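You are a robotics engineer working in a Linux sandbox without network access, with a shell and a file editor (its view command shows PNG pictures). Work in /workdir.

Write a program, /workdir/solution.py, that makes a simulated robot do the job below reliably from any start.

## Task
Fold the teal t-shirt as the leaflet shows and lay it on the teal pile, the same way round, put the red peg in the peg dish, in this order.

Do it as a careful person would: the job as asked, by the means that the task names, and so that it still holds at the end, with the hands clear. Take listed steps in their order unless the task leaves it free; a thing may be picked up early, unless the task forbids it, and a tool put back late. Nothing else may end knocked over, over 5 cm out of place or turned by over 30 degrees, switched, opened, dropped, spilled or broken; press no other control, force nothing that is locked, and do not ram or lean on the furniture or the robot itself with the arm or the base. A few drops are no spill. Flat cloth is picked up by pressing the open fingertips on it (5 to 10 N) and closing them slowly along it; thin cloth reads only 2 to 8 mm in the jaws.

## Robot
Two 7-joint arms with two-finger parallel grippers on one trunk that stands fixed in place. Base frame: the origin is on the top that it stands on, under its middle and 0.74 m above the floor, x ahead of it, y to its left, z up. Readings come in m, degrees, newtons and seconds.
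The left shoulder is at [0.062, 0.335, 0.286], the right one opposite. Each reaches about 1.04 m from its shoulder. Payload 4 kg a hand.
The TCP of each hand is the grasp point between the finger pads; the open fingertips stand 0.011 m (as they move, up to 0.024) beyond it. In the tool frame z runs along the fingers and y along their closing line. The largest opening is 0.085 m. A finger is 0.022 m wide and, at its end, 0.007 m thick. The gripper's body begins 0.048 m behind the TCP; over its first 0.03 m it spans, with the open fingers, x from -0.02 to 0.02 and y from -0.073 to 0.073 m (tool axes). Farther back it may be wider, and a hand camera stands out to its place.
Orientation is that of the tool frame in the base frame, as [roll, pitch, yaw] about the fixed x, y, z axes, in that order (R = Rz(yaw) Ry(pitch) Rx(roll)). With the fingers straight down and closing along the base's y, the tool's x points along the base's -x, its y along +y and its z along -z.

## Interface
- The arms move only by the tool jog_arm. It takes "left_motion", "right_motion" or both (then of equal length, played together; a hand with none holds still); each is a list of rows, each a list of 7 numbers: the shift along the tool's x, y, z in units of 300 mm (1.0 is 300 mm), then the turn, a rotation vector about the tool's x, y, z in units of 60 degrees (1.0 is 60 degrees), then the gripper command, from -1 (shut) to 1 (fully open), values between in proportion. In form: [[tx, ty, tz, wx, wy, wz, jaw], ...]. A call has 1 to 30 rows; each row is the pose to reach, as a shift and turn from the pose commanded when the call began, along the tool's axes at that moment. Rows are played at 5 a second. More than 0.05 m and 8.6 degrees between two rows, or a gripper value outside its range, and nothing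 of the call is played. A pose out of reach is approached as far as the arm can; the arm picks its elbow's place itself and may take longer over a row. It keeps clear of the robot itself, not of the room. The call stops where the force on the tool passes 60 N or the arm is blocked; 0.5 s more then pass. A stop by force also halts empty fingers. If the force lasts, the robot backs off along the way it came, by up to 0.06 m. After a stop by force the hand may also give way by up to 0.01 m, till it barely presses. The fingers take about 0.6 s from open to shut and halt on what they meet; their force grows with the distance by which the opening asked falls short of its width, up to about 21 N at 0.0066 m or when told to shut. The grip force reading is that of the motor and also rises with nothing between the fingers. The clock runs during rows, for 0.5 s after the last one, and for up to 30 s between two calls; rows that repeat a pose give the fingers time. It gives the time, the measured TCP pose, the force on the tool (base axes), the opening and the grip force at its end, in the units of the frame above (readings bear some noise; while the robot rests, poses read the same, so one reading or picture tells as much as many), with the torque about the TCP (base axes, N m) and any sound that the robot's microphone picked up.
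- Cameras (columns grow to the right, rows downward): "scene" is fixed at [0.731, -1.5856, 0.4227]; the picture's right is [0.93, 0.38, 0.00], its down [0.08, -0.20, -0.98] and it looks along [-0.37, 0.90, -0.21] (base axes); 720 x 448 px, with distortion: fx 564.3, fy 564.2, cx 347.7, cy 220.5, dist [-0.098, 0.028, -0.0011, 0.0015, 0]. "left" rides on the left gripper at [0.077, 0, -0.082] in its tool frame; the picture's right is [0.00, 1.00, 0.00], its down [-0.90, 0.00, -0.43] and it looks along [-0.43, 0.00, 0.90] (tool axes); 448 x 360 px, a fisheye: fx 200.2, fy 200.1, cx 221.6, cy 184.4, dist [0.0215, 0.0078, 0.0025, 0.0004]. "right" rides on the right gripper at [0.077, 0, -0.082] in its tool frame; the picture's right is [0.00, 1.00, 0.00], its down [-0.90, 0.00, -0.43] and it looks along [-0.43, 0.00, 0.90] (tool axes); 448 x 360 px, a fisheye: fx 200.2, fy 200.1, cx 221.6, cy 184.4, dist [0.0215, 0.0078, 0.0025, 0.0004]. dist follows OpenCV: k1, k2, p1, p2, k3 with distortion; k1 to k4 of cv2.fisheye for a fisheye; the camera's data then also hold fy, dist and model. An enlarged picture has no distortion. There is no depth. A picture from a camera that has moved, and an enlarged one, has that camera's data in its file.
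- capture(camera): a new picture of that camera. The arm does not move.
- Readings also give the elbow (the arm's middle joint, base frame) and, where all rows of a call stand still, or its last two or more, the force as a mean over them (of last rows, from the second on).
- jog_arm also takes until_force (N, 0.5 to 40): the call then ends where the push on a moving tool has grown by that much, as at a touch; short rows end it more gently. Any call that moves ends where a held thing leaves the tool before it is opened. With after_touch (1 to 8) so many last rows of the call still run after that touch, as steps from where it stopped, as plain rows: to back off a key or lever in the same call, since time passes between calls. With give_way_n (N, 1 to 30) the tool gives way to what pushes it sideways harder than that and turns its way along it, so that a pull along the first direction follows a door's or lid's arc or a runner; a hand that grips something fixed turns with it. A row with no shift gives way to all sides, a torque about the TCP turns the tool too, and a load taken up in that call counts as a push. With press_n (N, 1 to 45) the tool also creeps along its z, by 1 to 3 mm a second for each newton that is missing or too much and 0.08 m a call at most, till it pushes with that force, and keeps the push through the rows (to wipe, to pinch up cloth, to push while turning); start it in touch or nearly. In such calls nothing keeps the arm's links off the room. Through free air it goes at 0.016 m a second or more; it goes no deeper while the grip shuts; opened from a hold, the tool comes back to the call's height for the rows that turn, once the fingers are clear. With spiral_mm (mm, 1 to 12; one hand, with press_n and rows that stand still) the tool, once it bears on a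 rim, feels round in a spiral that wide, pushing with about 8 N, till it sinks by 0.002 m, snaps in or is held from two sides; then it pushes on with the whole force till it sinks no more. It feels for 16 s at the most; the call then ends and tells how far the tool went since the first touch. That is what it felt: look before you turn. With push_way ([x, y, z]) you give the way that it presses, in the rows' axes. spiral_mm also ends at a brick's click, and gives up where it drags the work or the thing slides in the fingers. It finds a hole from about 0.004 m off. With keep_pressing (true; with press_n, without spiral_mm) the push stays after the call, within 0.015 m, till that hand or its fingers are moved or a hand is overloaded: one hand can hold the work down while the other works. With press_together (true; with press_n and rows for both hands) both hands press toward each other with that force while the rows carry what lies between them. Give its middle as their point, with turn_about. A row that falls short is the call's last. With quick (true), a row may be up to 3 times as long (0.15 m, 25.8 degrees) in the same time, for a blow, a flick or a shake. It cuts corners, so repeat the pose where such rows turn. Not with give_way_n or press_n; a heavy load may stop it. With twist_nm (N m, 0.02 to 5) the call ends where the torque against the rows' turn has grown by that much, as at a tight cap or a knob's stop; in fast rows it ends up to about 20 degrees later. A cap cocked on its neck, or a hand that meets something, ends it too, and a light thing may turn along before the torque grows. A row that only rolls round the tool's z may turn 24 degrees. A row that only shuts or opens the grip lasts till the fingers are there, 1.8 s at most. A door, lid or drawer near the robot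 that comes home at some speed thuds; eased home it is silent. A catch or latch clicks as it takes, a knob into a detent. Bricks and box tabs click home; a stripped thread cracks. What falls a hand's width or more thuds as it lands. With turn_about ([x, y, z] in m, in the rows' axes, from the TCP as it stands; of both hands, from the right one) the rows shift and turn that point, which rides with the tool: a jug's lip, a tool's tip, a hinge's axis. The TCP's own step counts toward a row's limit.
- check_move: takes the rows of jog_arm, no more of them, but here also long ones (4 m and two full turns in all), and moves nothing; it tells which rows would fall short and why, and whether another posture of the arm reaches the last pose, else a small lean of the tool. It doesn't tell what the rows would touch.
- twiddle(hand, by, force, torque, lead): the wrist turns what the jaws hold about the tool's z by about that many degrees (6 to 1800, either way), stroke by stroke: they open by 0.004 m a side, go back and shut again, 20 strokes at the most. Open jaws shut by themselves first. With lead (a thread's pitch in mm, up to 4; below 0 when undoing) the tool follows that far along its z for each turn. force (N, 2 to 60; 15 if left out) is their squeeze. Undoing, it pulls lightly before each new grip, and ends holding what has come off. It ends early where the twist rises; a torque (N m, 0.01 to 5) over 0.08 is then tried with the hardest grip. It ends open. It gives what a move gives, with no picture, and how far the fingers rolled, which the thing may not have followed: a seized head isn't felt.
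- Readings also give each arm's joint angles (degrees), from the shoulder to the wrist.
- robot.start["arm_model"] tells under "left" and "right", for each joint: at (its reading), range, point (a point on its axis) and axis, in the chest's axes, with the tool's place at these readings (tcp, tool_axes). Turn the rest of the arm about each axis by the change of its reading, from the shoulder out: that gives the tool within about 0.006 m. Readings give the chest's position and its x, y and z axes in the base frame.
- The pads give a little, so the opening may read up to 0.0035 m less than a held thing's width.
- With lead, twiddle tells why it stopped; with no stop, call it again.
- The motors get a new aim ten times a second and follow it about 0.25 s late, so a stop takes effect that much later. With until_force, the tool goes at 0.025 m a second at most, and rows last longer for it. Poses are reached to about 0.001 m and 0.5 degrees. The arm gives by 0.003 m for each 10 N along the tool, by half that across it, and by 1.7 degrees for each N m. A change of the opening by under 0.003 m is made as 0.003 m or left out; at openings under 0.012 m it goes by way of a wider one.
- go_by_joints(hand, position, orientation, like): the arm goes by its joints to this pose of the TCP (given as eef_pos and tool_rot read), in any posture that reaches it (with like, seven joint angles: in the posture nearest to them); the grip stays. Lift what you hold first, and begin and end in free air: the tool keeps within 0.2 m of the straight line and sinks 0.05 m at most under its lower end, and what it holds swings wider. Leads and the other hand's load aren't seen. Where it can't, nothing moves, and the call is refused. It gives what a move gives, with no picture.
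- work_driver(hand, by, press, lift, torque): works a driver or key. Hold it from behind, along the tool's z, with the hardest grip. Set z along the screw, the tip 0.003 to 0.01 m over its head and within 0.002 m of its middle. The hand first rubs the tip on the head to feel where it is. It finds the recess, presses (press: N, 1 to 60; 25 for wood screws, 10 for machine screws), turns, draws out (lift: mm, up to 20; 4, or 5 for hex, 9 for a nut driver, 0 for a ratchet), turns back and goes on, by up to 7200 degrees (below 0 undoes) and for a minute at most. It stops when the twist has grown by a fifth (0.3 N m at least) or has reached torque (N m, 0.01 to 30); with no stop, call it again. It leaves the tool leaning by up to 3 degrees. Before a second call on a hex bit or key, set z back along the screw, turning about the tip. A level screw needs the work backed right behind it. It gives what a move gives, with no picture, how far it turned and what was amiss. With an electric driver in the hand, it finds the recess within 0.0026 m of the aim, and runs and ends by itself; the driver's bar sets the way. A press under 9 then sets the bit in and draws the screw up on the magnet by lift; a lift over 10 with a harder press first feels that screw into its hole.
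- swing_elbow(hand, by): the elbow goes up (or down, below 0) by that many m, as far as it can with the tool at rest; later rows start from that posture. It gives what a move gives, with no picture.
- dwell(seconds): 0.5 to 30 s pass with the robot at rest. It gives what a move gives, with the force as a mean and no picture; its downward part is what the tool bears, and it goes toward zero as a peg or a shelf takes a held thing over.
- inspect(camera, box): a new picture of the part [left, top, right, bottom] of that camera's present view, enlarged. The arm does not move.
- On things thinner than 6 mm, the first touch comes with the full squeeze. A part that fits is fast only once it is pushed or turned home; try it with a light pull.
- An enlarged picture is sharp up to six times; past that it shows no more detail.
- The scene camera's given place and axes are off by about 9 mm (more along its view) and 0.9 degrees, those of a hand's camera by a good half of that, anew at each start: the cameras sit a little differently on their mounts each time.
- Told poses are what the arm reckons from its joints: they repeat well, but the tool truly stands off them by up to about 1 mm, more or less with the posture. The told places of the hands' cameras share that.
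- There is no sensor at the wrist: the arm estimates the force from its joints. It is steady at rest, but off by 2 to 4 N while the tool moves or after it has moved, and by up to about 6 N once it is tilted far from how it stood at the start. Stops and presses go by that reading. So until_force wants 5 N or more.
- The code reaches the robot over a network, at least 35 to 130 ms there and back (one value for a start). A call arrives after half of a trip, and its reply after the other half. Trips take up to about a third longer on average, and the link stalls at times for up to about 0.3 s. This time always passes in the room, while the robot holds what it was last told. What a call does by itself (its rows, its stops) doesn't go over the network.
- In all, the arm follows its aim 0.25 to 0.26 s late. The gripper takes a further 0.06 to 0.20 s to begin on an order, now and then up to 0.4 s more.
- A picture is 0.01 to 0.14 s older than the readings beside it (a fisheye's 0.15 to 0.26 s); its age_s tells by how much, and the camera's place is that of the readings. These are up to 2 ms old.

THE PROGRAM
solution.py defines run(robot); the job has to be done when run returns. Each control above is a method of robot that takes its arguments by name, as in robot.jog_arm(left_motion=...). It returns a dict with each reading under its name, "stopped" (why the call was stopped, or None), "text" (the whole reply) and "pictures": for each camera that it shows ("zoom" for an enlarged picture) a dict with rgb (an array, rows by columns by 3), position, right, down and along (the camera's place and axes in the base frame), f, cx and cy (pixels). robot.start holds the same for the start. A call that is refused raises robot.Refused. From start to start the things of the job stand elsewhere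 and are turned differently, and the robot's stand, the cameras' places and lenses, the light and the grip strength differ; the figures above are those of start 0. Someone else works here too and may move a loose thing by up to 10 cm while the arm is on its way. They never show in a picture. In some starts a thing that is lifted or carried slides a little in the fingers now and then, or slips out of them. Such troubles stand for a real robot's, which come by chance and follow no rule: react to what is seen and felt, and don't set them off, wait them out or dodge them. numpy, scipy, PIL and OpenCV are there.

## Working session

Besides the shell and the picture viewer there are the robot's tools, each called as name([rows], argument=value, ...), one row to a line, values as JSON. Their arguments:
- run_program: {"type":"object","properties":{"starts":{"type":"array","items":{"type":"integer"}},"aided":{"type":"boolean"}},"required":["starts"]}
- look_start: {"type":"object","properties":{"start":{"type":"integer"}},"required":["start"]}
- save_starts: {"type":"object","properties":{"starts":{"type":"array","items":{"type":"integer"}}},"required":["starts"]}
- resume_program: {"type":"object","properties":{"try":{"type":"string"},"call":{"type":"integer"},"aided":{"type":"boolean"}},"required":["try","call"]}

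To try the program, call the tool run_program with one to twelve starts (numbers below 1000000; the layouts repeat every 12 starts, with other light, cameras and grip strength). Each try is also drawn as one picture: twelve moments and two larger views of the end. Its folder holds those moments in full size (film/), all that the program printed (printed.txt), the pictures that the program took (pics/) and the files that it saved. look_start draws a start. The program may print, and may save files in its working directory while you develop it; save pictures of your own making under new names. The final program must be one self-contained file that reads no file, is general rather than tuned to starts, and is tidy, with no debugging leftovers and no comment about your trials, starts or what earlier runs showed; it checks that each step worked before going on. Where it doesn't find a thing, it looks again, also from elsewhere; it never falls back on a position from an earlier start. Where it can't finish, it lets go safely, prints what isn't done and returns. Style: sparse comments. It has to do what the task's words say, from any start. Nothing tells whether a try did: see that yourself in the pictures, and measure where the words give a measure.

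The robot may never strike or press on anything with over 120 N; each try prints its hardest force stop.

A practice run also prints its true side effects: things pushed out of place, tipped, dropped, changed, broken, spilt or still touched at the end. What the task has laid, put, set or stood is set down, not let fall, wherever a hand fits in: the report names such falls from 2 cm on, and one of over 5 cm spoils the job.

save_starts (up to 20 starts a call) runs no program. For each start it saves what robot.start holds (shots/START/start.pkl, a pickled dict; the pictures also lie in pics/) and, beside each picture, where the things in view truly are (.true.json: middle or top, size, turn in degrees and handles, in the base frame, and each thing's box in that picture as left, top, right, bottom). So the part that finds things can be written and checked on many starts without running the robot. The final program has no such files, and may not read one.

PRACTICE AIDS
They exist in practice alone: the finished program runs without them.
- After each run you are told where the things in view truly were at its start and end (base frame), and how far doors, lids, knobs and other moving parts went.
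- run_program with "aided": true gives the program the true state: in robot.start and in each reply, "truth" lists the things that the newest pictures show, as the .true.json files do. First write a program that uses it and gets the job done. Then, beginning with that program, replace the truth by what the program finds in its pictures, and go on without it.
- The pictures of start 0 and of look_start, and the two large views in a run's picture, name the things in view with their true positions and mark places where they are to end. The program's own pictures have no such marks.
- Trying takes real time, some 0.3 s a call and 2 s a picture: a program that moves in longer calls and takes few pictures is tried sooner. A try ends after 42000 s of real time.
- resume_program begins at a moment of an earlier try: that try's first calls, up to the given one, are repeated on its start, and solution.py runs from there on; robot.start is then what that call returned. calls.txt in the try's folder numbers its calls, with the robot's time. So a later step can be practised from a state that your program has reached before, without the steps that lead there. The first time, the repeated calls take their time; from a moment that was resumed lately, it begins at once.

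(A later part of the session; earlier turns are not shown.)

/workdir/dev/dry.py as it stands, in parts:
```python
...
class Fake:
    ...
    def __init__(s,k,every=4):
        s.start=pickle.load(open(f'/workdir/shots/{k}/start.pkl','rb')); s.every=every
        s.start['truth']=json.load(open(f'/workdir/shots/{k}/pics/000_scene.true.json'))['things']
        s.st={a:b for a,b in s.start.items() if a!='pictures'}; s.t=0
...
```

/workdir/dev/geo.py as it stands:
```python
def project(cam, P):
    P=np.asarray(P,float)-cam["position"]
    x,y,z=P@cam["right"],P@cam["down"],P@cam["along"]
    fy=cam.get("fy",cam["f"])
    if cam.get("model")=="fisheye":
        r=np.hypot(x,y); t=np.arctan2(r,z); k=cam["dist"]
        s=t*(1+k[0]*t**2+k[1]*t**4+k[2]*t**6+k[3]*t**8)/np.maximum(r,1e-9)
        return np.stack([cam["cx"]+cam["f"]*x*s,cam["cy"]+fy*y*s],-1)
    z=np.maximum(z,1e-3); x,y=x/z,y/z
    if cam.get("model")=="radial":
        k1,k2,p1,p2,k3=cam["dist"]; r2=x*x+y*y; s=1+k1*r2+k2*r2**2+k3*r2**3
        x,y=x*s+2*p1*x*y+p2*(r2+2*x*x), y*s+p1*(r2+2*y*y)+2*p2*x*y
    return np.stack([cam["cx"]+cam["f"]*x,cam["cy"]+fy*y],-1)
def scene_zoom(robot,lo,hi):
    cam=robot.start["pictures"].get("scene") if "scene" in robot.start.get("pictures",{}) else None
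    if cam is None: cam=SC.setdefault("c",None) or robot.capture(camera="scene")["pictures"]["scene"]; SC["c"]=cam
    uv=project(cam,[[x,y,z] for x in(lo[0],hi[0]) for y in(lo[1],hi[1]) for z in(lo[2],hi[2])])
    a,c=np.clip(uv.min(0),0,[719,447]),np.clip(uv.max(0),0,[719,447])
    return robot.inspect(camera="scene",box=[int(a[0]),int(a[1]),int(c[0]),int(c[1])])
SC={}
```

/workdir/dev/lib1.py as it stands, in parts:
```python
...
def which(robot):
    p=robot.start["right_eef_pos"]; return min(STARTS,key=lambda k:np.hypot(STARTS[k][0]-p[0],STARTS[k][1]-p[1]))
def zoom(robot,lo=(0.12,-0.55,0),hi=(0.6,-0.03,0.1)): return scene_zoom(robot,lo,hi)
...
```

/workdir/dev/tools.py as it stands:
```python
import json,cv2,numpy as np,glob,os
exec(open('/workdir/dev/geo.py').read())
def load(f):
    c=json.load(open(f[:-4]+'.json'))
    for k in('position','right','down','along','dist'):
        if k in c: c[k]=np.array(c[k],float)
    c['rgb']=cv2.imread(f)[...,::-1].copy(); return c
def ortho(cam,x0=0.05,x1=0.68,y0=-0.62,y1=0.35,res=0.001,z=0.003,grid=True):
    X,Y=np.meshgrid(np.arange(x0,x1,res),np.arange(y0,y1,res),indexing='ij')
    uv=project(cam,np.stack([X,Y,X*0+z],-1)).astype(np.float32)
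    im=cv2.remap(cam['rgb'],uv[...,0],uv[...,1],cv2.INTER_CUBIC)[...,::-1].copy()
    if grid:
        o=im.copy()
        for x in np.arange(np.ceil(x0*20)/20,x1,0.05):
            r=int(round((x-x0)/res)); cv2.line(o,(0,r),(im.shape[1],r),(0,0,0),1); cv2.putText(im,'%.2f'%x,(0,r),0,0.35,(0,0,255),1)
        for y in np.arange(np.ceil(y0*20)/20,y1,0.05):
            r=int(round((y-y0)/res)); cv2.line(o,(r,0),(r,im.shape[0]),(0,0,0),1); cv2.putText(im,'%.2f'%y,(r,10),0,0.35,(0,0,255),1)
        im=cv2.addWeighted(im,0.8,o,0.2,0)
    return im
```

View /workdir/pics/z.png

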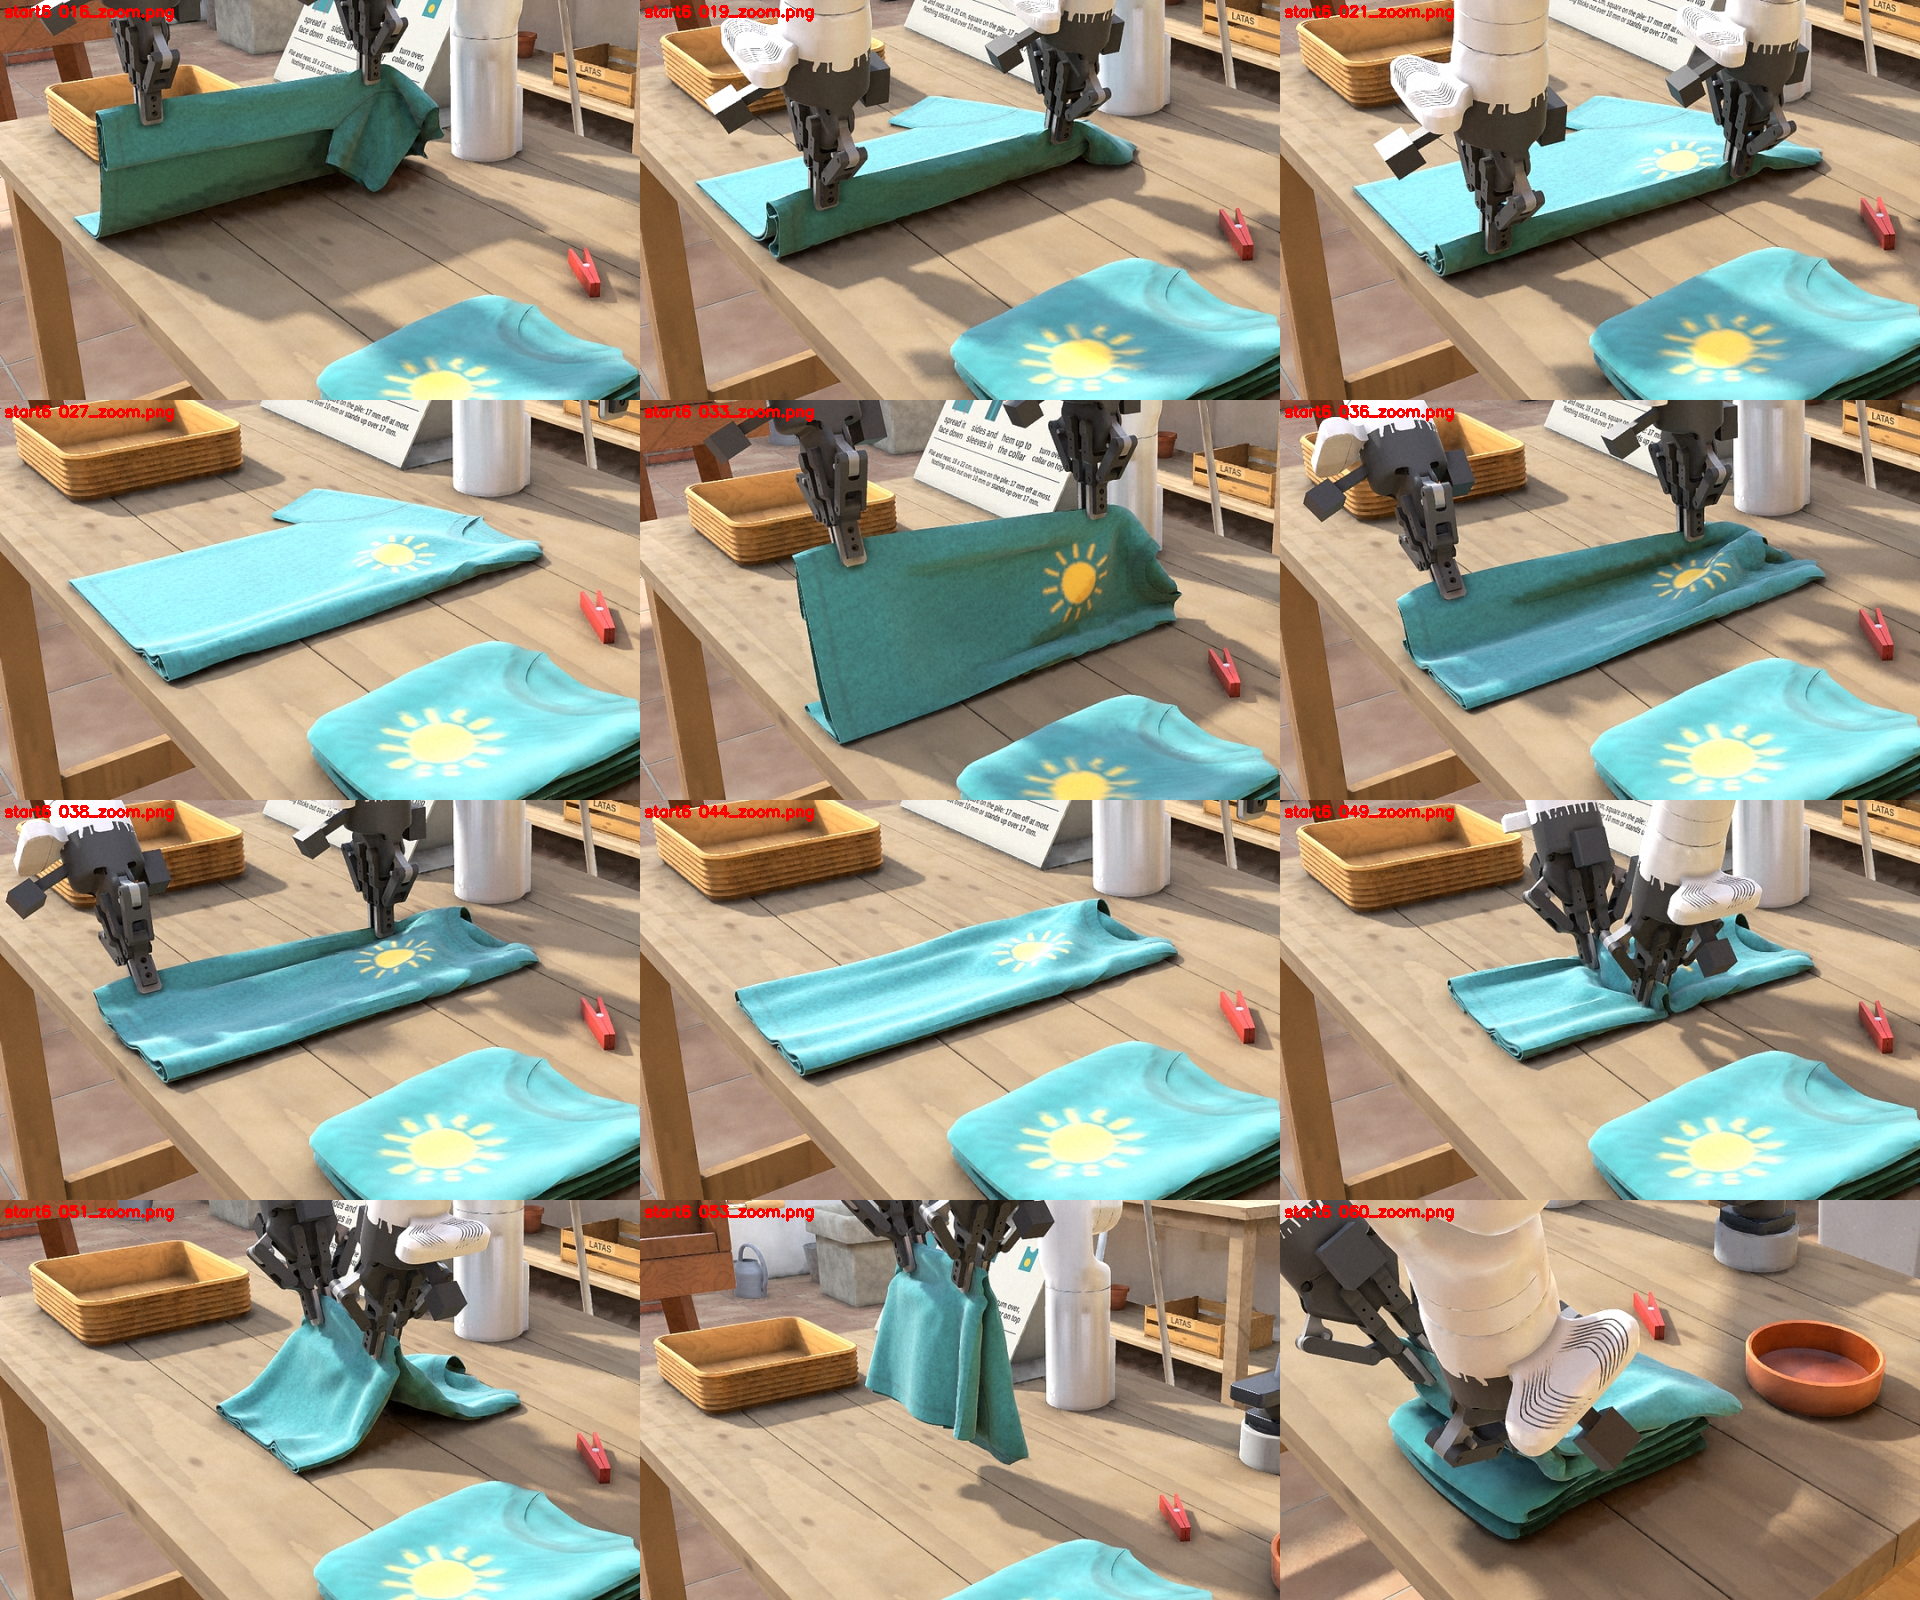

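```bash
cd /workdir; python3 - <<'E'
import sys; sys.path.insert(0,'dev')
from tools import *
import glob
ims=[]
for k in (2,6,10,11):
    F=sorted(glob.glob(f'runs/009_start{k}/pics/*_zoom.png'))
    row=[]
    for i,c in ((1,[0.585,-0.19,0.03]),(2,[0.585,-0.14,0.015]),(4,[0.585,-0.14,0.01]),(9,[0.585,-0.19,0.01])):
        cam=load(F[i]); uv=project(cam,[c,[c[0],c[1],c[2]+0.01]]); s=abs(uv[0,1]-uv[1,1]); W=s*9; 
        M=np.array([[450/(2*W),0,225-uv[0,0]*450/(2*W)],[0,450/(2*W),170-uv[0,1]*450/(2*W)]])
        row.append(cv2.warpAffine(cam['rgb'][...,::-1].copy(),M,(450,340),flags=cv2.INTER_CUBIC))
    ims.append(np.hstack(row))
cv2.imwrite('pics/z.png',np.vstack(ims))
E
```

```text
(no output)
```

View /workdir/pics/z.png

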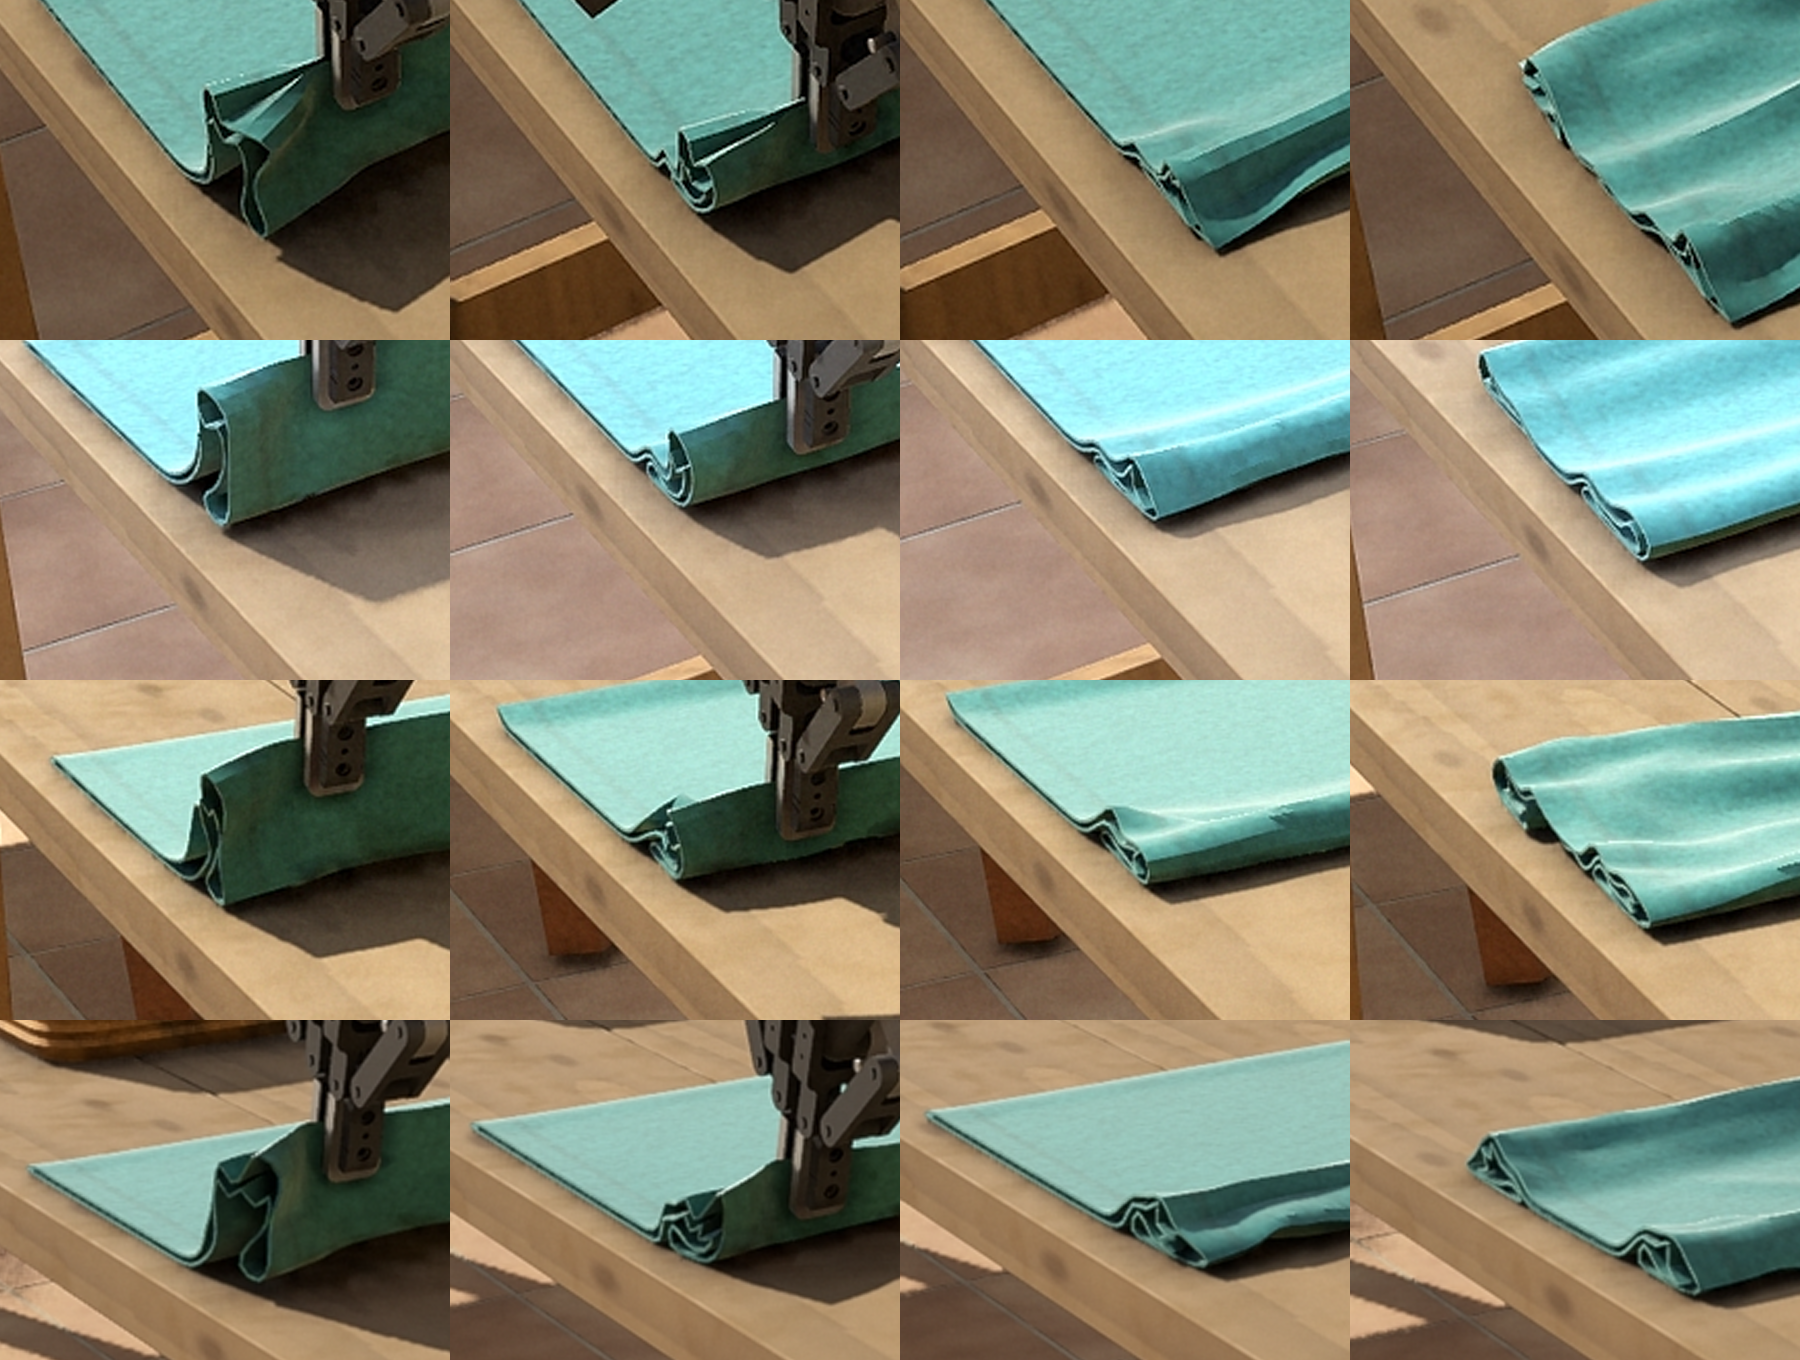

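```bash
cd /workdir; python3 - <<'E'
import sys; sys.path.insert(0,'dev')
from tools import *
import glob
ims=[]
for k in (1,6,9):
    R=sorted(glob.glob(f'runs/009_start{k}/pics/*_right.png')); L=sorted(glob.glob(f'runs/009_start{k}/pics/*_left.png'))
    ims.append(np.hstack([cv2.imread(f) for f in (R[1],R[2],L[1],L[2])]))
cv2.imwrite('pics/z.png',np.vstack(ims))
print(open('runs/009_start1/pics/026_zoom.json').read())
print(open(R[2][:-4]+'.json').read())
E
```

```text
{"position": [0.38, -0.2151, 0.4189], "right": [0.0014, -1.0, -0.0004], "down": [-0.9644, -0.0015, 0.2646], "along": [-0.2646, -0.0001, -0.9644], "f": 281.6, "cx": 222.8, "cy": 347.0, "age_s": 0.197}
{"position": [0.3894, -0.28, 0.4495], "right": [0.0028, -1.0, -0.0014], "down": [-0.964, -0.0031, 0.2659], "along": [-0.2659, 0.0006, -0.964], "f": 200.2, "cx": 221.6, "cy": 184.4, "fy": 200.1, "dist": [0.0215, 0.0078, 0.0025, 0.0004], "model": "fisheye", "age_s": 0.231}
```

View /workdir/pics/z.png

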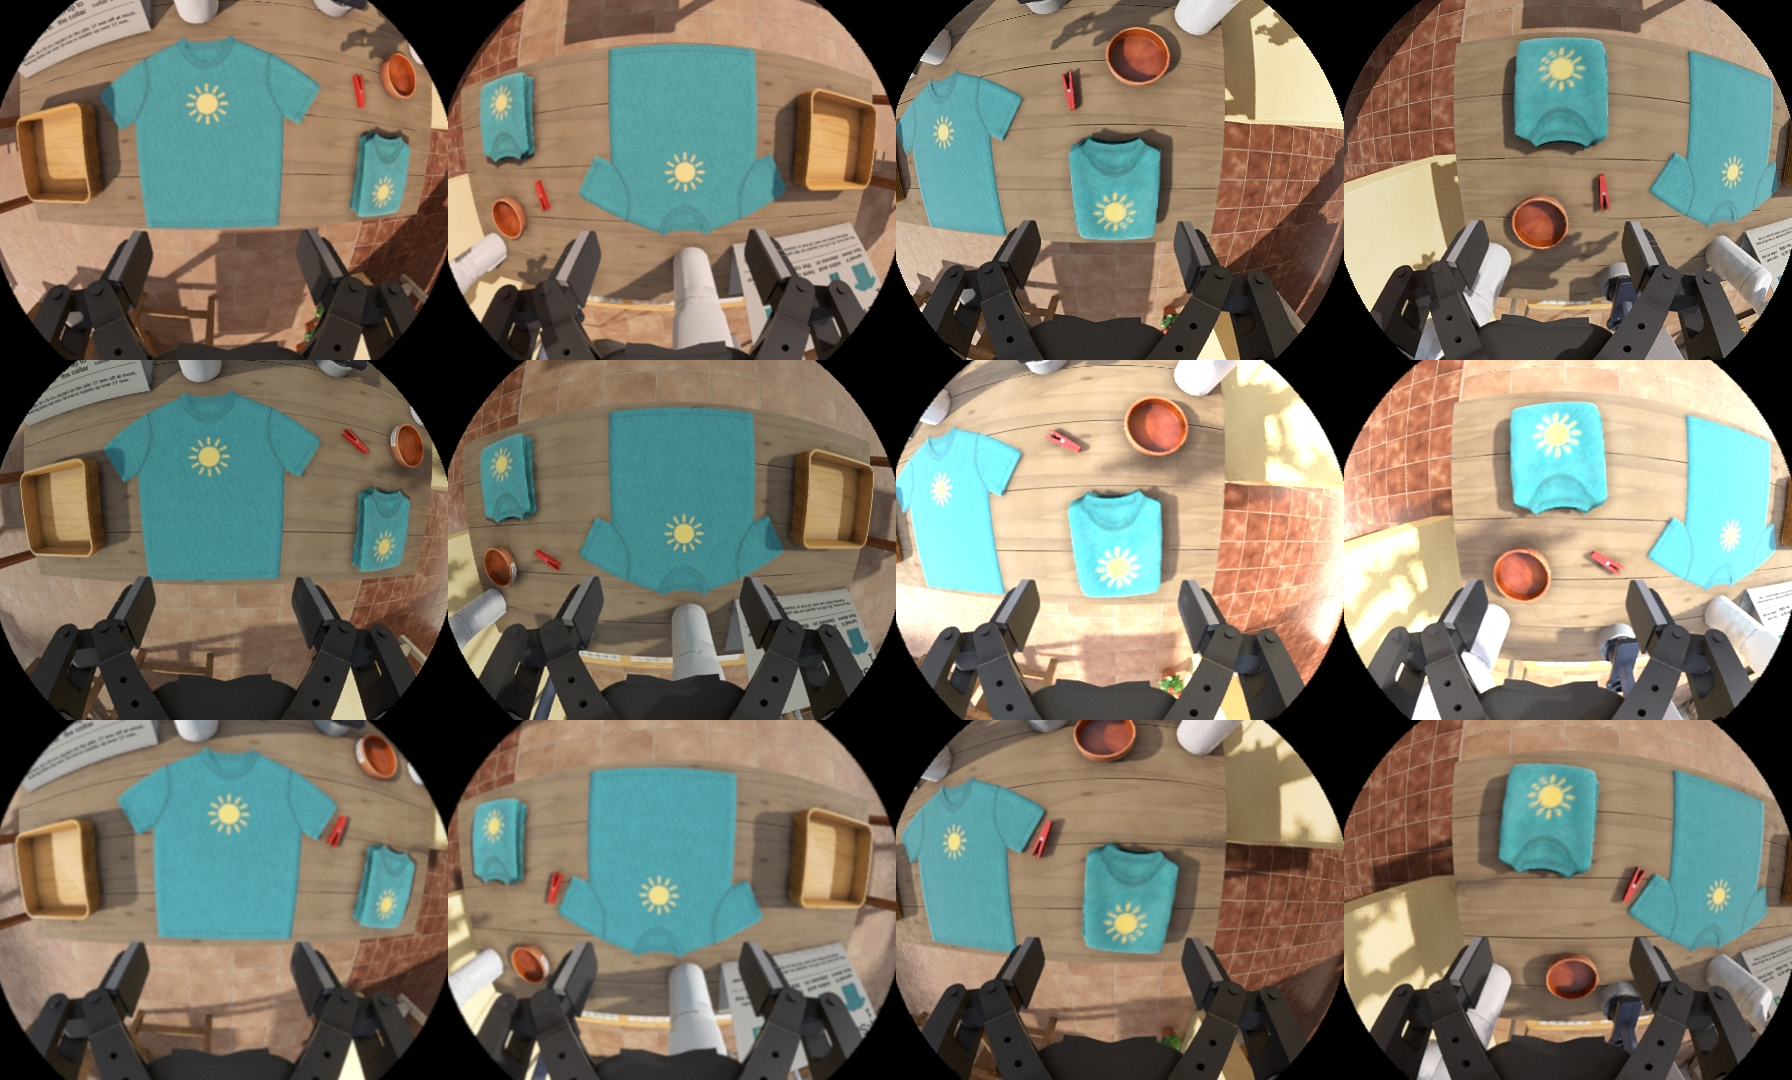

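```bash
cd /workdir; cat > dev/vis.py <<'E'
CELL = 0.001
TABLE = ((-0.06, -0.62), (0.66, 0.38))


def project(cam, points):
    rel = np.asarray(points, float) - cam["position"]
    x, y, z = rel @ cam["right"], rel @ cam["down"], rel @ cam["along"]
    if cam.get("model") == "fisheye":
        r = np.maximum(np.hypot(x, y), 1e-9)
        t = np.arctan2(r, z)
        scale = t * np.polyval([*cam["dist"][::-1], 1], t * t) / r
    else:
        scale = 1 / np.maximum(z, 1e-3)
    return np.stack([cam["cx"] + cam["f"] * x * scale, cam["cy"] + cam.get("fy", cam["f"]) * y * scale], -1)


class Plan:
    """A picture redrawn as seen from straight above, true to scale at one height."""

    def __init__(self, cam, height, area=TABLE):
        self.corner = np.array(area[0][:2], float)
        x, y = np.meshgrid(*(np.arange(a, b, CELL) for a, b in zip(area[0][:2], area[1][:2])), indexing="ij")
        uv = project(cam, np.stack([x, y, np.full_like(x, height)], -1)).astype(np.float32)
        rgb = cv2.remap(np.ascontiguousarray(cam["rgb"]), uv[..., 0], uv[..., 1], cv2.INTER_LINEAR)
        self.rgb = cv2.GaussianBlur(rgb.astype(np.float32), (0, 0), 1.0)

    def place(self, cells):
        xy = self.corner + np.asarray(cells, float) * CELL
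        return np.concatenate([xy, np.zeros_like(xy[..., :1])], -1)

    def blobs(self, mask, least):
        labels, count = ndimage.label(ndimage.binary_opening(mask, iterations=2))
        sizes = np.bincount(labels.ravel()) * CELL ** 2
        return [labels == i for i in range(1, count + 1) if sizes[i] > least]

    def rim(self, mask):
        lines = cv2.findContours(mask.astype(np.uint8), cv2.RETR_EXTERNAL, cv2.CHAIN_APPROX_NONE)[0]
        return self.place(max(lines, key=len)[:, 0, ::-1])

    def middle(self, mask):
        return self.place(np.argwhere(mask).mean(0))

    def garments(self):
        r, g, b = np.moveaxis(self.rgb, -1, 0)
        teal = (np.minimum(g, b) - r) / (g + r + 20) > 0.045
        found = []
        for mask in self.blobs(teal, 0.02):
            whole = ndimage.binary_fill_holes(mask)
            depth = ndimage.distance_transform_edt(whole & ~mask)
            disc = depth > max(0.5 * depth.max(), 5)
            found.append(Garment(self.rim(whole), self.middle(whole), whole.sum() * CELL ** 2, self.middle(disc) if disc.any() else None))
        return found


class Garment:
    def __init__(self, rim, middle, area, motif):
        self.rim, self.middle, self.area, self.motif = rim, middle, area, motif

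    def local(self, origin, along):
        rel = self.rim - origin
        return rel @ along, rel @ np.cross(Z, along)

    def side(self, origin, along, sign, span):
        """Slope and offset of the left (+1) or right (-1) edge over a span along the garment."""
        a, b = self.local(origin, along)
        keep = (a > span[0]) & (a < span[1]) & (sign * b > 0)
        return np.polyfit(a[keep], b[keep], 1)

    def ends(self, origin, along, half):
        a, b = self.local(origin, along)
        return np.median(a[(abs(b) < half) & (a < a.mean())]), np.median(a[(abs(b) < half) & (a > a.mean())])

    def square(self, along, span):
        """Middle of the collar end, direction to the other end, length and width, from the sides over a span."""
        origin = self.middle
        for _ in range(2):
            near, far = self.ends(origin, along, 0.03)
            part = near + np.array(span) * (far - near)
            left, right = (self.side(origin, along, sign, part) for sign in (1, -1))
            slope, offset = (left + right) / 2
            origin = origin + np.cross(Z, along) * offset
            along = unit(along + np.cross(Z, along) * slope)
        near, far = self.ends(origin, along, 0.03)
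        return Shape(origin + along * near, along, far - near, np.polyval(left - right, part.mean()))


Shape = namedtuple("Shape", "neck along length width")
E
cat > dev/vt.py <<'E'
import sys,glob,json,time; sys.path.insert(0,'/workdir/dev')
from tools import *
from scipy import ndimage
from collections import namedtuple
np.set_printoptions(precision=1,suppress=True,linewidth=200)
Z=np.array([0,0,1.]); X=np.array([1.,0,0])
def unit(a): a=np.array(a,float); return a/np.linalg.norm(a)
def ang(a): return np.degrees(np.arctan2(a[1],a[0]))
exec(open('/workdir/dev/vis.py').read())
def truth(k):
    T=json.load(open(f'/workdir/shots/{k}/pics/000_scene.true.json'))['things']
    return {t['name']:t for t in sorted(T,key=lambda t:t['centre'][2])}
def pics(run,k,kind): return sorted(glob.glob(f'/workdir/runs/{run}_start{k}/pics/*_{kind}.png'))
E
python3 - <<'E'
exec(open('/workdir/dev/vt.py').read())
for k in range(12):
    T=truth(k); S=T['teal t-shirt']; C=np.array(S['own_corners']); N=np.array(S['neck']); u=(C[0]+C[1])/2-N
    out=[]
    t=time.time()
    for f in pics('009',k,'right')[1:3]:
        g=max(Plan(load(f),0.003).garments(),key=lambda g:g.area); s=g.square(unit(g.middle-g.motif),(0.5,0.93))
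        out.append(np.r_[(s.neck-N)[:2]*1e3,ang(s.along)-ang(u),s.length*1e3,s.width*1e3,(g.motif-s.neck)@s.along*1e3,(g.motif-s.neck)@np.cross(Z,s.along)*1e3])
    P=T['folded teal t-shirt']; o2=[]; d=np.array([np.cos(np.radians(P['yaw']-90)),np.sin(np.radians(P['yaw']-90)),0]); n=np.cross(Z,d)
    for f in pics('009',k,'left')[1:3]:
        g=max(Plan(load(f),0.036).garments(),key=lambda g:g.middle[1]); s=g.square(unit(g.motif-g.middle),(0.25,0.8))
        e=s.neck+s.along*s.length-P['centre']; m=g.motif-P['centre']
        o2.append(np.r_[e@d*1e3,e@n*1e3,ang(s.along)-ang(d),s.length*1e3,s.width*1e3,m@d*1e3,m@n*1e3])
    print(k,out[1][:3],np.mean(out,0),'| pile',o2[1][:3],np.mean(o2,0),'%.1f'%(time.time()-t))
E
```

```text
0 [2.9 6.3 0.2] [  3.6  -2.5   0.1 424.6 324.1 141.1   1.1] | pile [114.    5.8  -0.3] [108.   -2.1  -0.2 206.7 175.9  43.   -1.4] 0.7
1 [-7.2 -2.4  0.5] [ -4.8  -2.5   0.5 442.1 335.7 147.2  -0.4] | pile [109.1   7.1  -0.2] [105.5  -0.4  -0.2 210.6 177.2  40.2  -1.1] 0.6
2 [-6.2 -0.7 -0. ] [ -8.3   0.3  -0.1 448.2 340.7 148.9  -0.6] | pile [111.8   1.9   0.1] [108.    2.1   0.5 209.2 177.4  42.4   0.2] 0.6
3 [-0.7  2.1 -0.2] [  3.5   1.1  -0.2 426.2 324.1 142.   -0.3] | pile [106.8  -3.   -0.5] [106.9  -0.1  -0.5 208.  176.4  41.7   0.6] 0.7
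4 [-1.  -1.2 -0.2] [ -8.5  -0.3  -0.2 445.  337.8 148.5  -0.2] | pile [111.8   3.2   0.3] [107.8   2.5   0.3 207.  175.7  42.    1.4] 0.6
5 [-4.  -0.  -0.2] [ -0.5  -1.1  -0.2 432.4 328.9 144.2   0. ] | pile [102.   -2.3  -0.1] [109.   -1.5  -0.1 210.  178.3  42.9  -1.3] 0.6
6 [ 3.1 -0.9 -0.7] [ -3.1   0.5  -0.4 435.9 331.6 145.7  -0.2] | pile [111.    8.1  -0.3] [108.5  -0.   -0.  212.9 179.5  41.7  -1.1] 0.6
7 [-1.7 -0.1 -0.9] [ -1.1   3.3  -0.9 436.8 332.3 144.9   0.1] | pile [103.9   4.3  -0.7] [101.8  -1.3  -0.5 204.2 171.8  38.9  -1.3] 0.6
8 [-7.2 -6.1  0.5] [ -0.3  -3.6   0.6 431.8 329.1 144.4  -0.2] | pile [113.3   1.9   0.2] [111.4  -1.1   0.3 212.8 178.2  45.3  -2.5] 0.6
9 [ 1.5  6.5 -0.3] [ -4.9   0.8  -0.2 440.9 335.9 147.2   0.2] | pile [115.1   6.2  -0.5] [109.5  -0.4  -0.6 211.5 179.9  43.3   0.2] 0.7
10 [ 1.3  5.9 -0.4] [  2.5   0.4  -0.4 428.  325.2 142.3   0.1] | pile [104.7   1.8   0.1] [103.1  -1.3   0.2 202.7 174.3  39.3  -0.9] 0.7
11 [ 9.6  0.9 -0. ] [  2.5  -1.6  -0.  430.7 326.6 142.6   0.2] | pile [115.8   2.   -0.1] [112.6  -0.1   0.1 215.2 181.8  45.7  -1.4] 0.6
```

```bash
cd /workdir; cat >> dev/vis.py <<'E'


def remount(cam, error):
    """The camera's data with a shift and a turn of its mount, both in its own axes."""
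    axes = np.array([cam["right"], cam["down"], cam["along"]], float)
    right, down, along = Rot.from_rotvec(error[3:]).as_matrix().T @ axes
    return {**cam, "position": cam["position"] + error[:3] @ axes, "right": right, "down": down, "along": along}


def mount_errors(sights, heights):
    """sights: (hand, camera, mark's name, its apparent place). heights: name -> (height, its uncertainty)."""
    names = sorted({name for _, _, name, _ in sights})
    first = np.array([np.mean([p for _, _, n, p in sights if n == name], 0) for name in names])
    spread = np.tile([0.004, 0.004, 0.008, 0.008, 0.008, 0.008], 2)

    def misfit(x):
        marks = dict(zip(names, first + x[12:].reshape(-1, 3)))
        pixels = [project(remount(cam, x[6 * HANDS.index(hand):][:6]), marks[name]) - project(cam, seen) for hand, cam, name, seen in sights]
        level = [(marks[name][2] - heights[name][0]) / heights[name][1] for name in names]
        return np.r_[np.ravel(pixels) / 0.3, x[:12] / spread, level]

    fit = least_squares(misfit, np.zeros(12 + first.size), loss="soft_l1", f_scale=2.0, x_scale=0.005, max_nfev=30)
    return dict(zip(HANDS, fit.x[:12].reshape(2, 6)))
E
sed -i 's/^from collections/from scipy.optimize import least_squares\nfrom scipy.spatial.transform import Rotation as Rot\nHANDS=("left","right")\nfrom collections/' dev/vt.py
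cat > /tmp/t.py <<'E'
exec(open('/workdir/dev/vt.py').read())
USE0=int(sys.argv[1])
for k in range(12):
    T=truth(k); S=T['teal t-shirt']; C=np.array(S['own_corners']); N=np.array(S['neck']); u=(C[0]+C[1])/2-N
    sights=[]; t=time.time()
    for h in HANDS:
        for f in pics('009',k,h)[1-USE0:3]:
            cam=load(f); G=Plan(cam,0.003).garments()
            for g in G:
                if g.motif is None: continue
                if g.middle[1]>-0.02:
                    if 0.03<g.area<0.075: sights.append((h,cam,'pile',g.motif+Z*0.003))
                else:
                    sights.append((h,cam,'sun',g.motif+Z*0.003))
                    if h=='right' and not f.endswith('000_right.png'):
                        s=g.square(unit(g.middle-g.motif),(0.5,0.93)); sights+=[(h,cam,'neck',s.neck+Z*0.003),(h,cam,'hem',s.neck+s.along*s.length+Z*0.003)]
    t1=time.time()
    E=mount_errors(sights,{'pile':(0.04,0.02),'sun':(0.003,0.001),'neck':(0.003,0.001),'hem':(0.003,0.001)})
    t2=time.time()
    g=max(Plan(remount(load(pics('009',k,'right')[2]),E['right']),0.003).garments(),key=lambda g:g.area); s=g.square(unit(g.middle-g.motif),(0.5,0.93))
    o=np.r_[(s.neck-N)[:2]*1e3,ang(s.along)-ang(u),s.length*1e3,s.width*1e3,(g.motif-s.neck)@s.along*1e3]
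    P=T['folded teal t-shirt']; d=np.array([np.cos(np.radians(P['yaw']-90)),np.sin(np.radians(P['yaw']-90)),0]); n=np.cross(Z,d)
    g=max(Plan(remount(load(pics('009',k,'left')[2]),E['left']),0.036).garments(),key=lambda g:g.middle[1]); s=g.square(unit(g.motif-g.middle),(0.25,0.8))
    e=s.neck+s.along*s.length-P['centre']; m=g.motif-P['centre']
    print(k,len(sights),o,'| pile',np.r_[e@d*1e3,e@n*1e3,ang(s.along)-ang(d),s.length*1e3,s.width*1e3,m@d*1e3,m@n*1e3],'%.1f %.1f'%(t1-t,t2-t1))
E
python3 /tmp/t.py 0; python3 /tmp/t.py 1
```

```text
0 12 [ -0.7  -3.1   0.3 433.9 331.6 143.9] | pile [108.6  -2.3  -0.3 206.4 176.7  42.5  -1.5] 0.7 0.3
1 12 [ -3.7  -2.    0.3 439.8 334.  146.2] | pile [108.   -0.8  -0.4 212.1 178.8  41.2  -1.2] 0.6 0.2
2 12 [ -1.2   1.7  -0.1 434.6 330.3 144.5] | pile [109.2   0.   -0.3 209.5 178.4  42.9  -0.7] 0.6 0.3
3 12 [  0.9   1.2  -0.2 430.8 327.5 143.8] | pile [110.4  -0.2  -0.7 210.  178.7  44.    0.4] 0.7 0.2
4 12 [ -1.7   1.7  -0.6 432.3 328.4 144.2] | pile [109.7   1.4  -0.1 208.2 176.5  43.1   0.6] 0.6 0.2
5 12 [ -3.3  -0.   -0.4 438.1 333.6 146. ] | pile [110.   -2.6  -0.5 209.1 179.   43.2  -1.9] 0.6 0.2
6 12 [  0.1   2.3  -0.7 429.9 326.9 143.3] | pile [108.6   0.2  -0.  210.7 178.7  42.   -0.9] 0.6 0.2
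7 12 [  2.3   0.   -0.2 429.5 326.5 143.1] | pile [107.4  -1.9  -0.7 208.4 176.4  42.2  -1.3] 0.6 0.2
8 12 [ -3.9   0.   -0.3 437.9 333.5 146.7] | pile [108.7  -1.3  -0.  208.6 175.5  43.2  -2.5] 0.6 0.2
9 12 [ -5.4   0.5  -0.2 441.8 336.  147.2] | pile [109.4  -1.2  -0.8 211.2 180.2  42.5  -0.2] 0.6 0.2
10 12 [  2.2   0.7  -0.4 428.3 325.2 142.7] | pile [108.9  -1.3  -0.4 207.7 178.8  43.2   0. ] 0.6 0.2
11 12 [  3.4  -1.8  -0.  429.3 325.6 141.6] | pile [107.4   0.1  -0.  207.1 176.1  42.3  -0.2] 0.6 0.2
0 14 [ -0.2  -3.    0.2 432.9 330.9 143.5] | pile [108.8  -2.5  -0.3 206.1 176.7  42.6  -1.6] 0.9 0.2
1 16 [ -0.1   0.    0.  432.2 328.4 143.9] | pile [108.   -0.3  -0.2 211.  178.2  41.7  -0.9] 0.9 0.2
2 14 [  0.2   2.5  -0.2 431.8 328.2 143.7] | pile [109.2  -0.1  -0.3 209.  178.1  43.2  -0.9] 0.8 0.3
3 16 [  0.3   1.1  -0.1 432.5 329.  144.2] | pile [111.   -0.7  -0.8 210.5 179.2  44.2   0.2] 1.0 0.2
4 15 [ -4.    0.8  -0.4 436.5 331.1 146.3] | pile [110.6   1.7  -0.  209.3 177.4  43.5   0.8] 0.9 0.2
5 15 [ -2.3   0.3  -0.5 435.6 331.2 145.7] | pile [111.   -1.6  -0.2 210.  179.1  44.   -1.1] 0.9 0.2
6 16 [ -4.2  -0.2  -0.3 438.3 333.6 146.1] | pile [108.4  -0.4  -0.1 211.3 179.1  41.8  -1.2] 0.9 0.2
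7 16 [  1.4  -0.   -0.1 431.4 327.6 143.6] | pile [107.5  -1.8  -0.7 208.5 176.4  42.3  -1.3] 0.9 0.3
8 16 [ -3.   -0.   -0.3 436.  331.6 146.5] | pile [109.9  -0.5   0.2 209.4 176.   43.9  -1.8] 1.0 0.2
9 15 [ -2.4   1.1  -0.4 436.2 331.6 145.7] | pile [109.5   0.6  -0.4 211.2 180.   43.    1.2] 0.9 0.2
10 15 [  0.3  -0.1  -0.2 431.5 327.2 144.3] | pile [108.9  -1.   -0.5 207.7 178.9  43.    0.1] 0.8 0.2
11 15 [  1.6  -2.2   0.1 432.4 327.5 143.2] | pile [106.9  -0.3  -0.2 206.9 175.8  42.1  -0.9] 1.0 0.2
```

```bash
cd /workdir; cat >> dev/vt.py <<'E'
def calib(run,k):
    sights=[]
    for h in HANDS:
        for f in pics(run,k,h)[0:3]:
            cam=load(f); G=Plan(cam,0.003).garments()
            for g in G:
                if g.motif is None: continue
                if g.middle[1]>-0.02:
                    if 0.03<g.area<0.075: sights.append((h,cam,'pile',g.motif+Z*0.003))
                else:
                    sights.append((h,cam,'sun',g.motif+Z*0.003))
                    if h=='right' and not f.endswith('000_right.png'):
                        s=g.square(unit(g.middle-g.motif),(0.5,0.93)); sights+=[(h,cam,'neck',s.neck+Z*0.003),(h,cam,'hem',s.neck+s.along*s.length+Z*0.003)]
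    return mount_errors(sights,{'pile':(0.04,0.02),'sun':(0.003,0.001),'neck':(0.003,0.001),'hem':(0.003,0.001)})
def prof(g,o,u,A):
    a,b=g.local(o,u); r=[]
    for s in(1,-1):
        r.append([ (np.max(s*b[abs(a-x)<0.004]) if (abs(a-x)<0.004).any() else np.nan) for x in A])
    return (np.array(r)*1e3).round().astype(int)
E
cat > /tmp/t.py <<'E'
exec(open('/workdir/dev/vt.py').read())
import warnings; warnings.simplefilter('ignore')
for k in (0,1,3,4,6,9,10):
    E=calib('009',k); F=pics('009',k,'zoom'); print('==',k)
    for i in(3,8):
        g=max(Plan(remount(load(F[i]),E['right']),0.01).garments(),key=lambda g:g.area)
        o=g.motif; p=prof(g,o,X,np.array([0.03,0.06,0.12,0.2,0.3,0.38,0.42])-0.145)
        print('  sun',o[:2]*1e3,'ends',np.array(g.ends(o,X,0.03))*1e3,'L',p[0],'R',p[1])
    if k in(3,6,10):
        P=truth(k)['folded teal t-shirt']; d=np.array([np.cos(np.radians(P['yaw']-90)),np.sin(np.radians(P['yaw']-90)),0]); n=np.cross(Z,d); c=np.array(P['centre'])
        g=max(Plan(remount(load(F[-2]),E['left']),0.06).garments(),key=lambda g:g.area); p=prof(g,c,d,[-0.085,-0.05,0,0.05,0.09])
        print('  final sun',(g.motif-c)@d*1e3,(g.motif-c)@n*1e3,'ends',np.array(g.ends(c,d,0.03))*1e3,p[0],p[1])
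E
python3 /tmp/t.py
```

```text
== 0
  sun [ 298.4 -197.5] ends [-139.4  286.6] L [96 97 96 96 96 99 99] R [145 201 246 162 161 160 160]
  sun [ 299.8 -193.8] ends [-137.8  288.2] L [87 88 88 90 95 96 97] R [92 91 91 89 89 91 94]
== 1
  sun [ 297.  -197.3] ends [-138.  284.] L [97 95 93 93 94 95 96] R [144 201 243 161 161 160 160]
  sun [ 295.4 -220.6] ends [-137.4  281.6] L [104 104 104 106 108 109 108] R [93 92 86 82 87 88 85]
== 3
  sun [ 297.8 -195.7] ends [-139.8  285.2] L [97 97 98 97 94 95 93] R [143 198 246 161 160 159 158]
  sun [ 300.7 -221.6] ends [-136.7  283.3] L [103 103 104 106 107 107 107] R [93 92 91 89 89 89 87]
  final sun 30.9243324218166 5.150726741736278 ends [-106.9  108.9] [120 118 112 109 109] [108 109  96  88  90]
== 4
  sun [ 296.3 -194.8] ends [-140.3  285.7] L [100 101  99  98  95  94  95] R [152 206 245 163 162 162 161]
  sun [ 298.8 -194.6] ends [-137.8  285.2] L [101 103 101  99  96  94  95] R [84 88 88 89 90 90 90]
== 6
  sun [ 296.8 -191.2] ends [-139.8  287.2] L [94 95 95 95 95 96 97] R [150 206 245 164 164 164 165]
  sun [ 296.4 -191.1] ends [-126.4  285.6] L [86 85 89 90 91 91 91] R [66 79 90 94 94 96 97]
  final sun 9.139027332447782 5.683335232686652 ends [-111.2  111.8] [101 103  94  96  95] [ 97 102 102  91  90]
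== 9
  sun [ 299.8 -192.3] ends [-137.8  285.2] L [85 88 93 92 91 91 92] R [149 207 242 163 164 164 164]
  sun [ 299.8 -219.7] ends [-132.8  285.2] L [ 96 102 105 106 106 105 105] R [69 76 86 90 92 95 96]
== 10
  sun [ 297.4 -192.1] ends [-135.4  282.6] L [91 92 93 91 90 90 92] R [147 202 244 164 164 164 164]
  sun [ 298.7 -190.5] ends [-131.2  282.3] L [88 90 92 93 92 94 94] R [71 84 92 90 89 89 91]
  final sun 20.143667480227997 7.695632052538606 ends [-109.4  106.7] [ 96  98 101 100  97] [94 98 92 87 88]
```

```bash
cd /workdir; python3 - <<'E'
import sys; sys.path.insert(0,'dev')
from tools import *
import pickle
ims=[]
for k in (0,2,4,6,7,8,10,11):
    cam=load(f'shots/{k}/pics/000_scene.png'); uv=project(cam,[[0.03,0,0.2],[0.03,0,0.3]]); W=abs(uv[0,1]-uv[1,1])*2.9
    s=450/(2*W); M=np.array([[s,0,225-uv[0,0]*s],[0,s,225-uv[0,1]*s]])
    im=cv2.warpAffine(cam['rgb'][...,::-1].copy(),M,(450,450),flags=cv2.INTER_CUBIC)
    for p,c in [([0,0,z],(0,0,255)) for z in(0,0.1,0.2,0.3,0.4)]+[([0.05,0,0],(0,255,0)),([0,0.05,0],(255,0,0))]:
        q=project(cam,[p])[0]*s+M[:,2]; cv2.circle(im,tuple(int(x) for x in q),2,c,-1)
    cv2.putText(im,f"{k} {cam['position'].round(2)}",(4,14),0,0.5,(0,0,255),2); ims.append(im)
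cv2.imwrite('pics/z.png',np.vstack([np.hstack(ims[:4]),np.hstack(ims[4:])]))
for k in range(12):
    s=pickle.load(open(f'shots/{k}/start.pkl','rb')); print(k,s['left_eef_pos'],s['left_tool_rot'],s['right_eef_pos'],s['chest position'],np.round(s['left_joint angles']))
E
```

```text
0 [0.5434, 0.0207, 0.3388] [180.0, 0.0, 180.0] [0.5525, -0.4526, 0.2427] [-0.0, -0.0002, 0.2858] [ 24.  40. -22.  45.  14.  97. 140.]
1 [0.5421, 0.0261, 0.3282] [-179.9, 0.0, 179.8] [0.5148, -0.4035, 0.3054] [-0.0, -0.0, 0.2859] [ 25.  39. -18.  49.  11.  94. 142.]
2 [0.3751, 0.0257, 0.2639] [180.0, 0.0, 180.0] [0.5148, -0.4431, 0.2366] [-0.0, 0.0002, 0.2858] [ 40.  20.  -5.  90.   2.  70. 135.]
3 [0.5433, -0.011, 0.3324] [180.0, 0.0, 180.0] [0.4609, -0.48, 0.3303] [-0.0, -0.0, 0.2858] [ 32.  42.  -8.  40.   6.  98. 142.]
4 [0.5391, -0.069, 0.3179] [180.0, 0.0, -180.0] [0.464, -0.5935, 0.2944] [0.0, -0.0001, 0.2859] [ 41.  48.   4.  30.  -3. 102. 141.]
5 [0.457, 0.0556, 0.2515] [-180.0, 0.1, 180.0] [0.4527, -0.4945, 0.2398] [-0.0, 0.0001, 0.2858] [ 20.  28. -22.  82.  11.  72. 136.]
6 [0.3693, 0.0725, 0.3382] [-180.0, 0.0, 180.0] [0.4871, -0.3086, 0.2827] [0.0, -0.0, 0.2857] [ 26.  14. -17.  86.   4.  81. 136.]
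7 [0.4584, 0.0337, 0.2581] [-180.0, 0.0, 180.0] [0.438, -0.3941, 0.2876] [0.0002, 0.0001, 0.2858] [ 34.  28.  -4.  79.   2.  73. 142.]
8 [0.5413, -0.0503, 0.3256] [-180.0, 0.1, -180.0] [0.4603, -0.4141, 0.269] [-0.0001, 0.0001, 0.2858] [ 36.  47.  -9.  33.   7. 101. 139.]
9 [0.5422, -0.0285, 0.3324] [180.0, 0.0, 180.0] [0.4677, -0.4002, 0.2535] [-0.0, 0.0001, 0.2858] [ 34.  44.  -9.  36.   6. 100. 141.]
10 [0.5431, -0.0176, 0.3035] [179.9, 0.0, 180.0] [0.4885, -0.474, 0.2624] [0.0, 0.0, 0.2857] [ 31.  43. -12.  45.   8.  93. 140.]
11 [0.5432, -0.0199, 0.3065] [180.0, 0.0, 180.0] [0.4245, -0.4613, 0.2763] [-0.0002, 0.0, 0.2859] [ 35.  42.  -2.  44.   1.  93. 144.]
```

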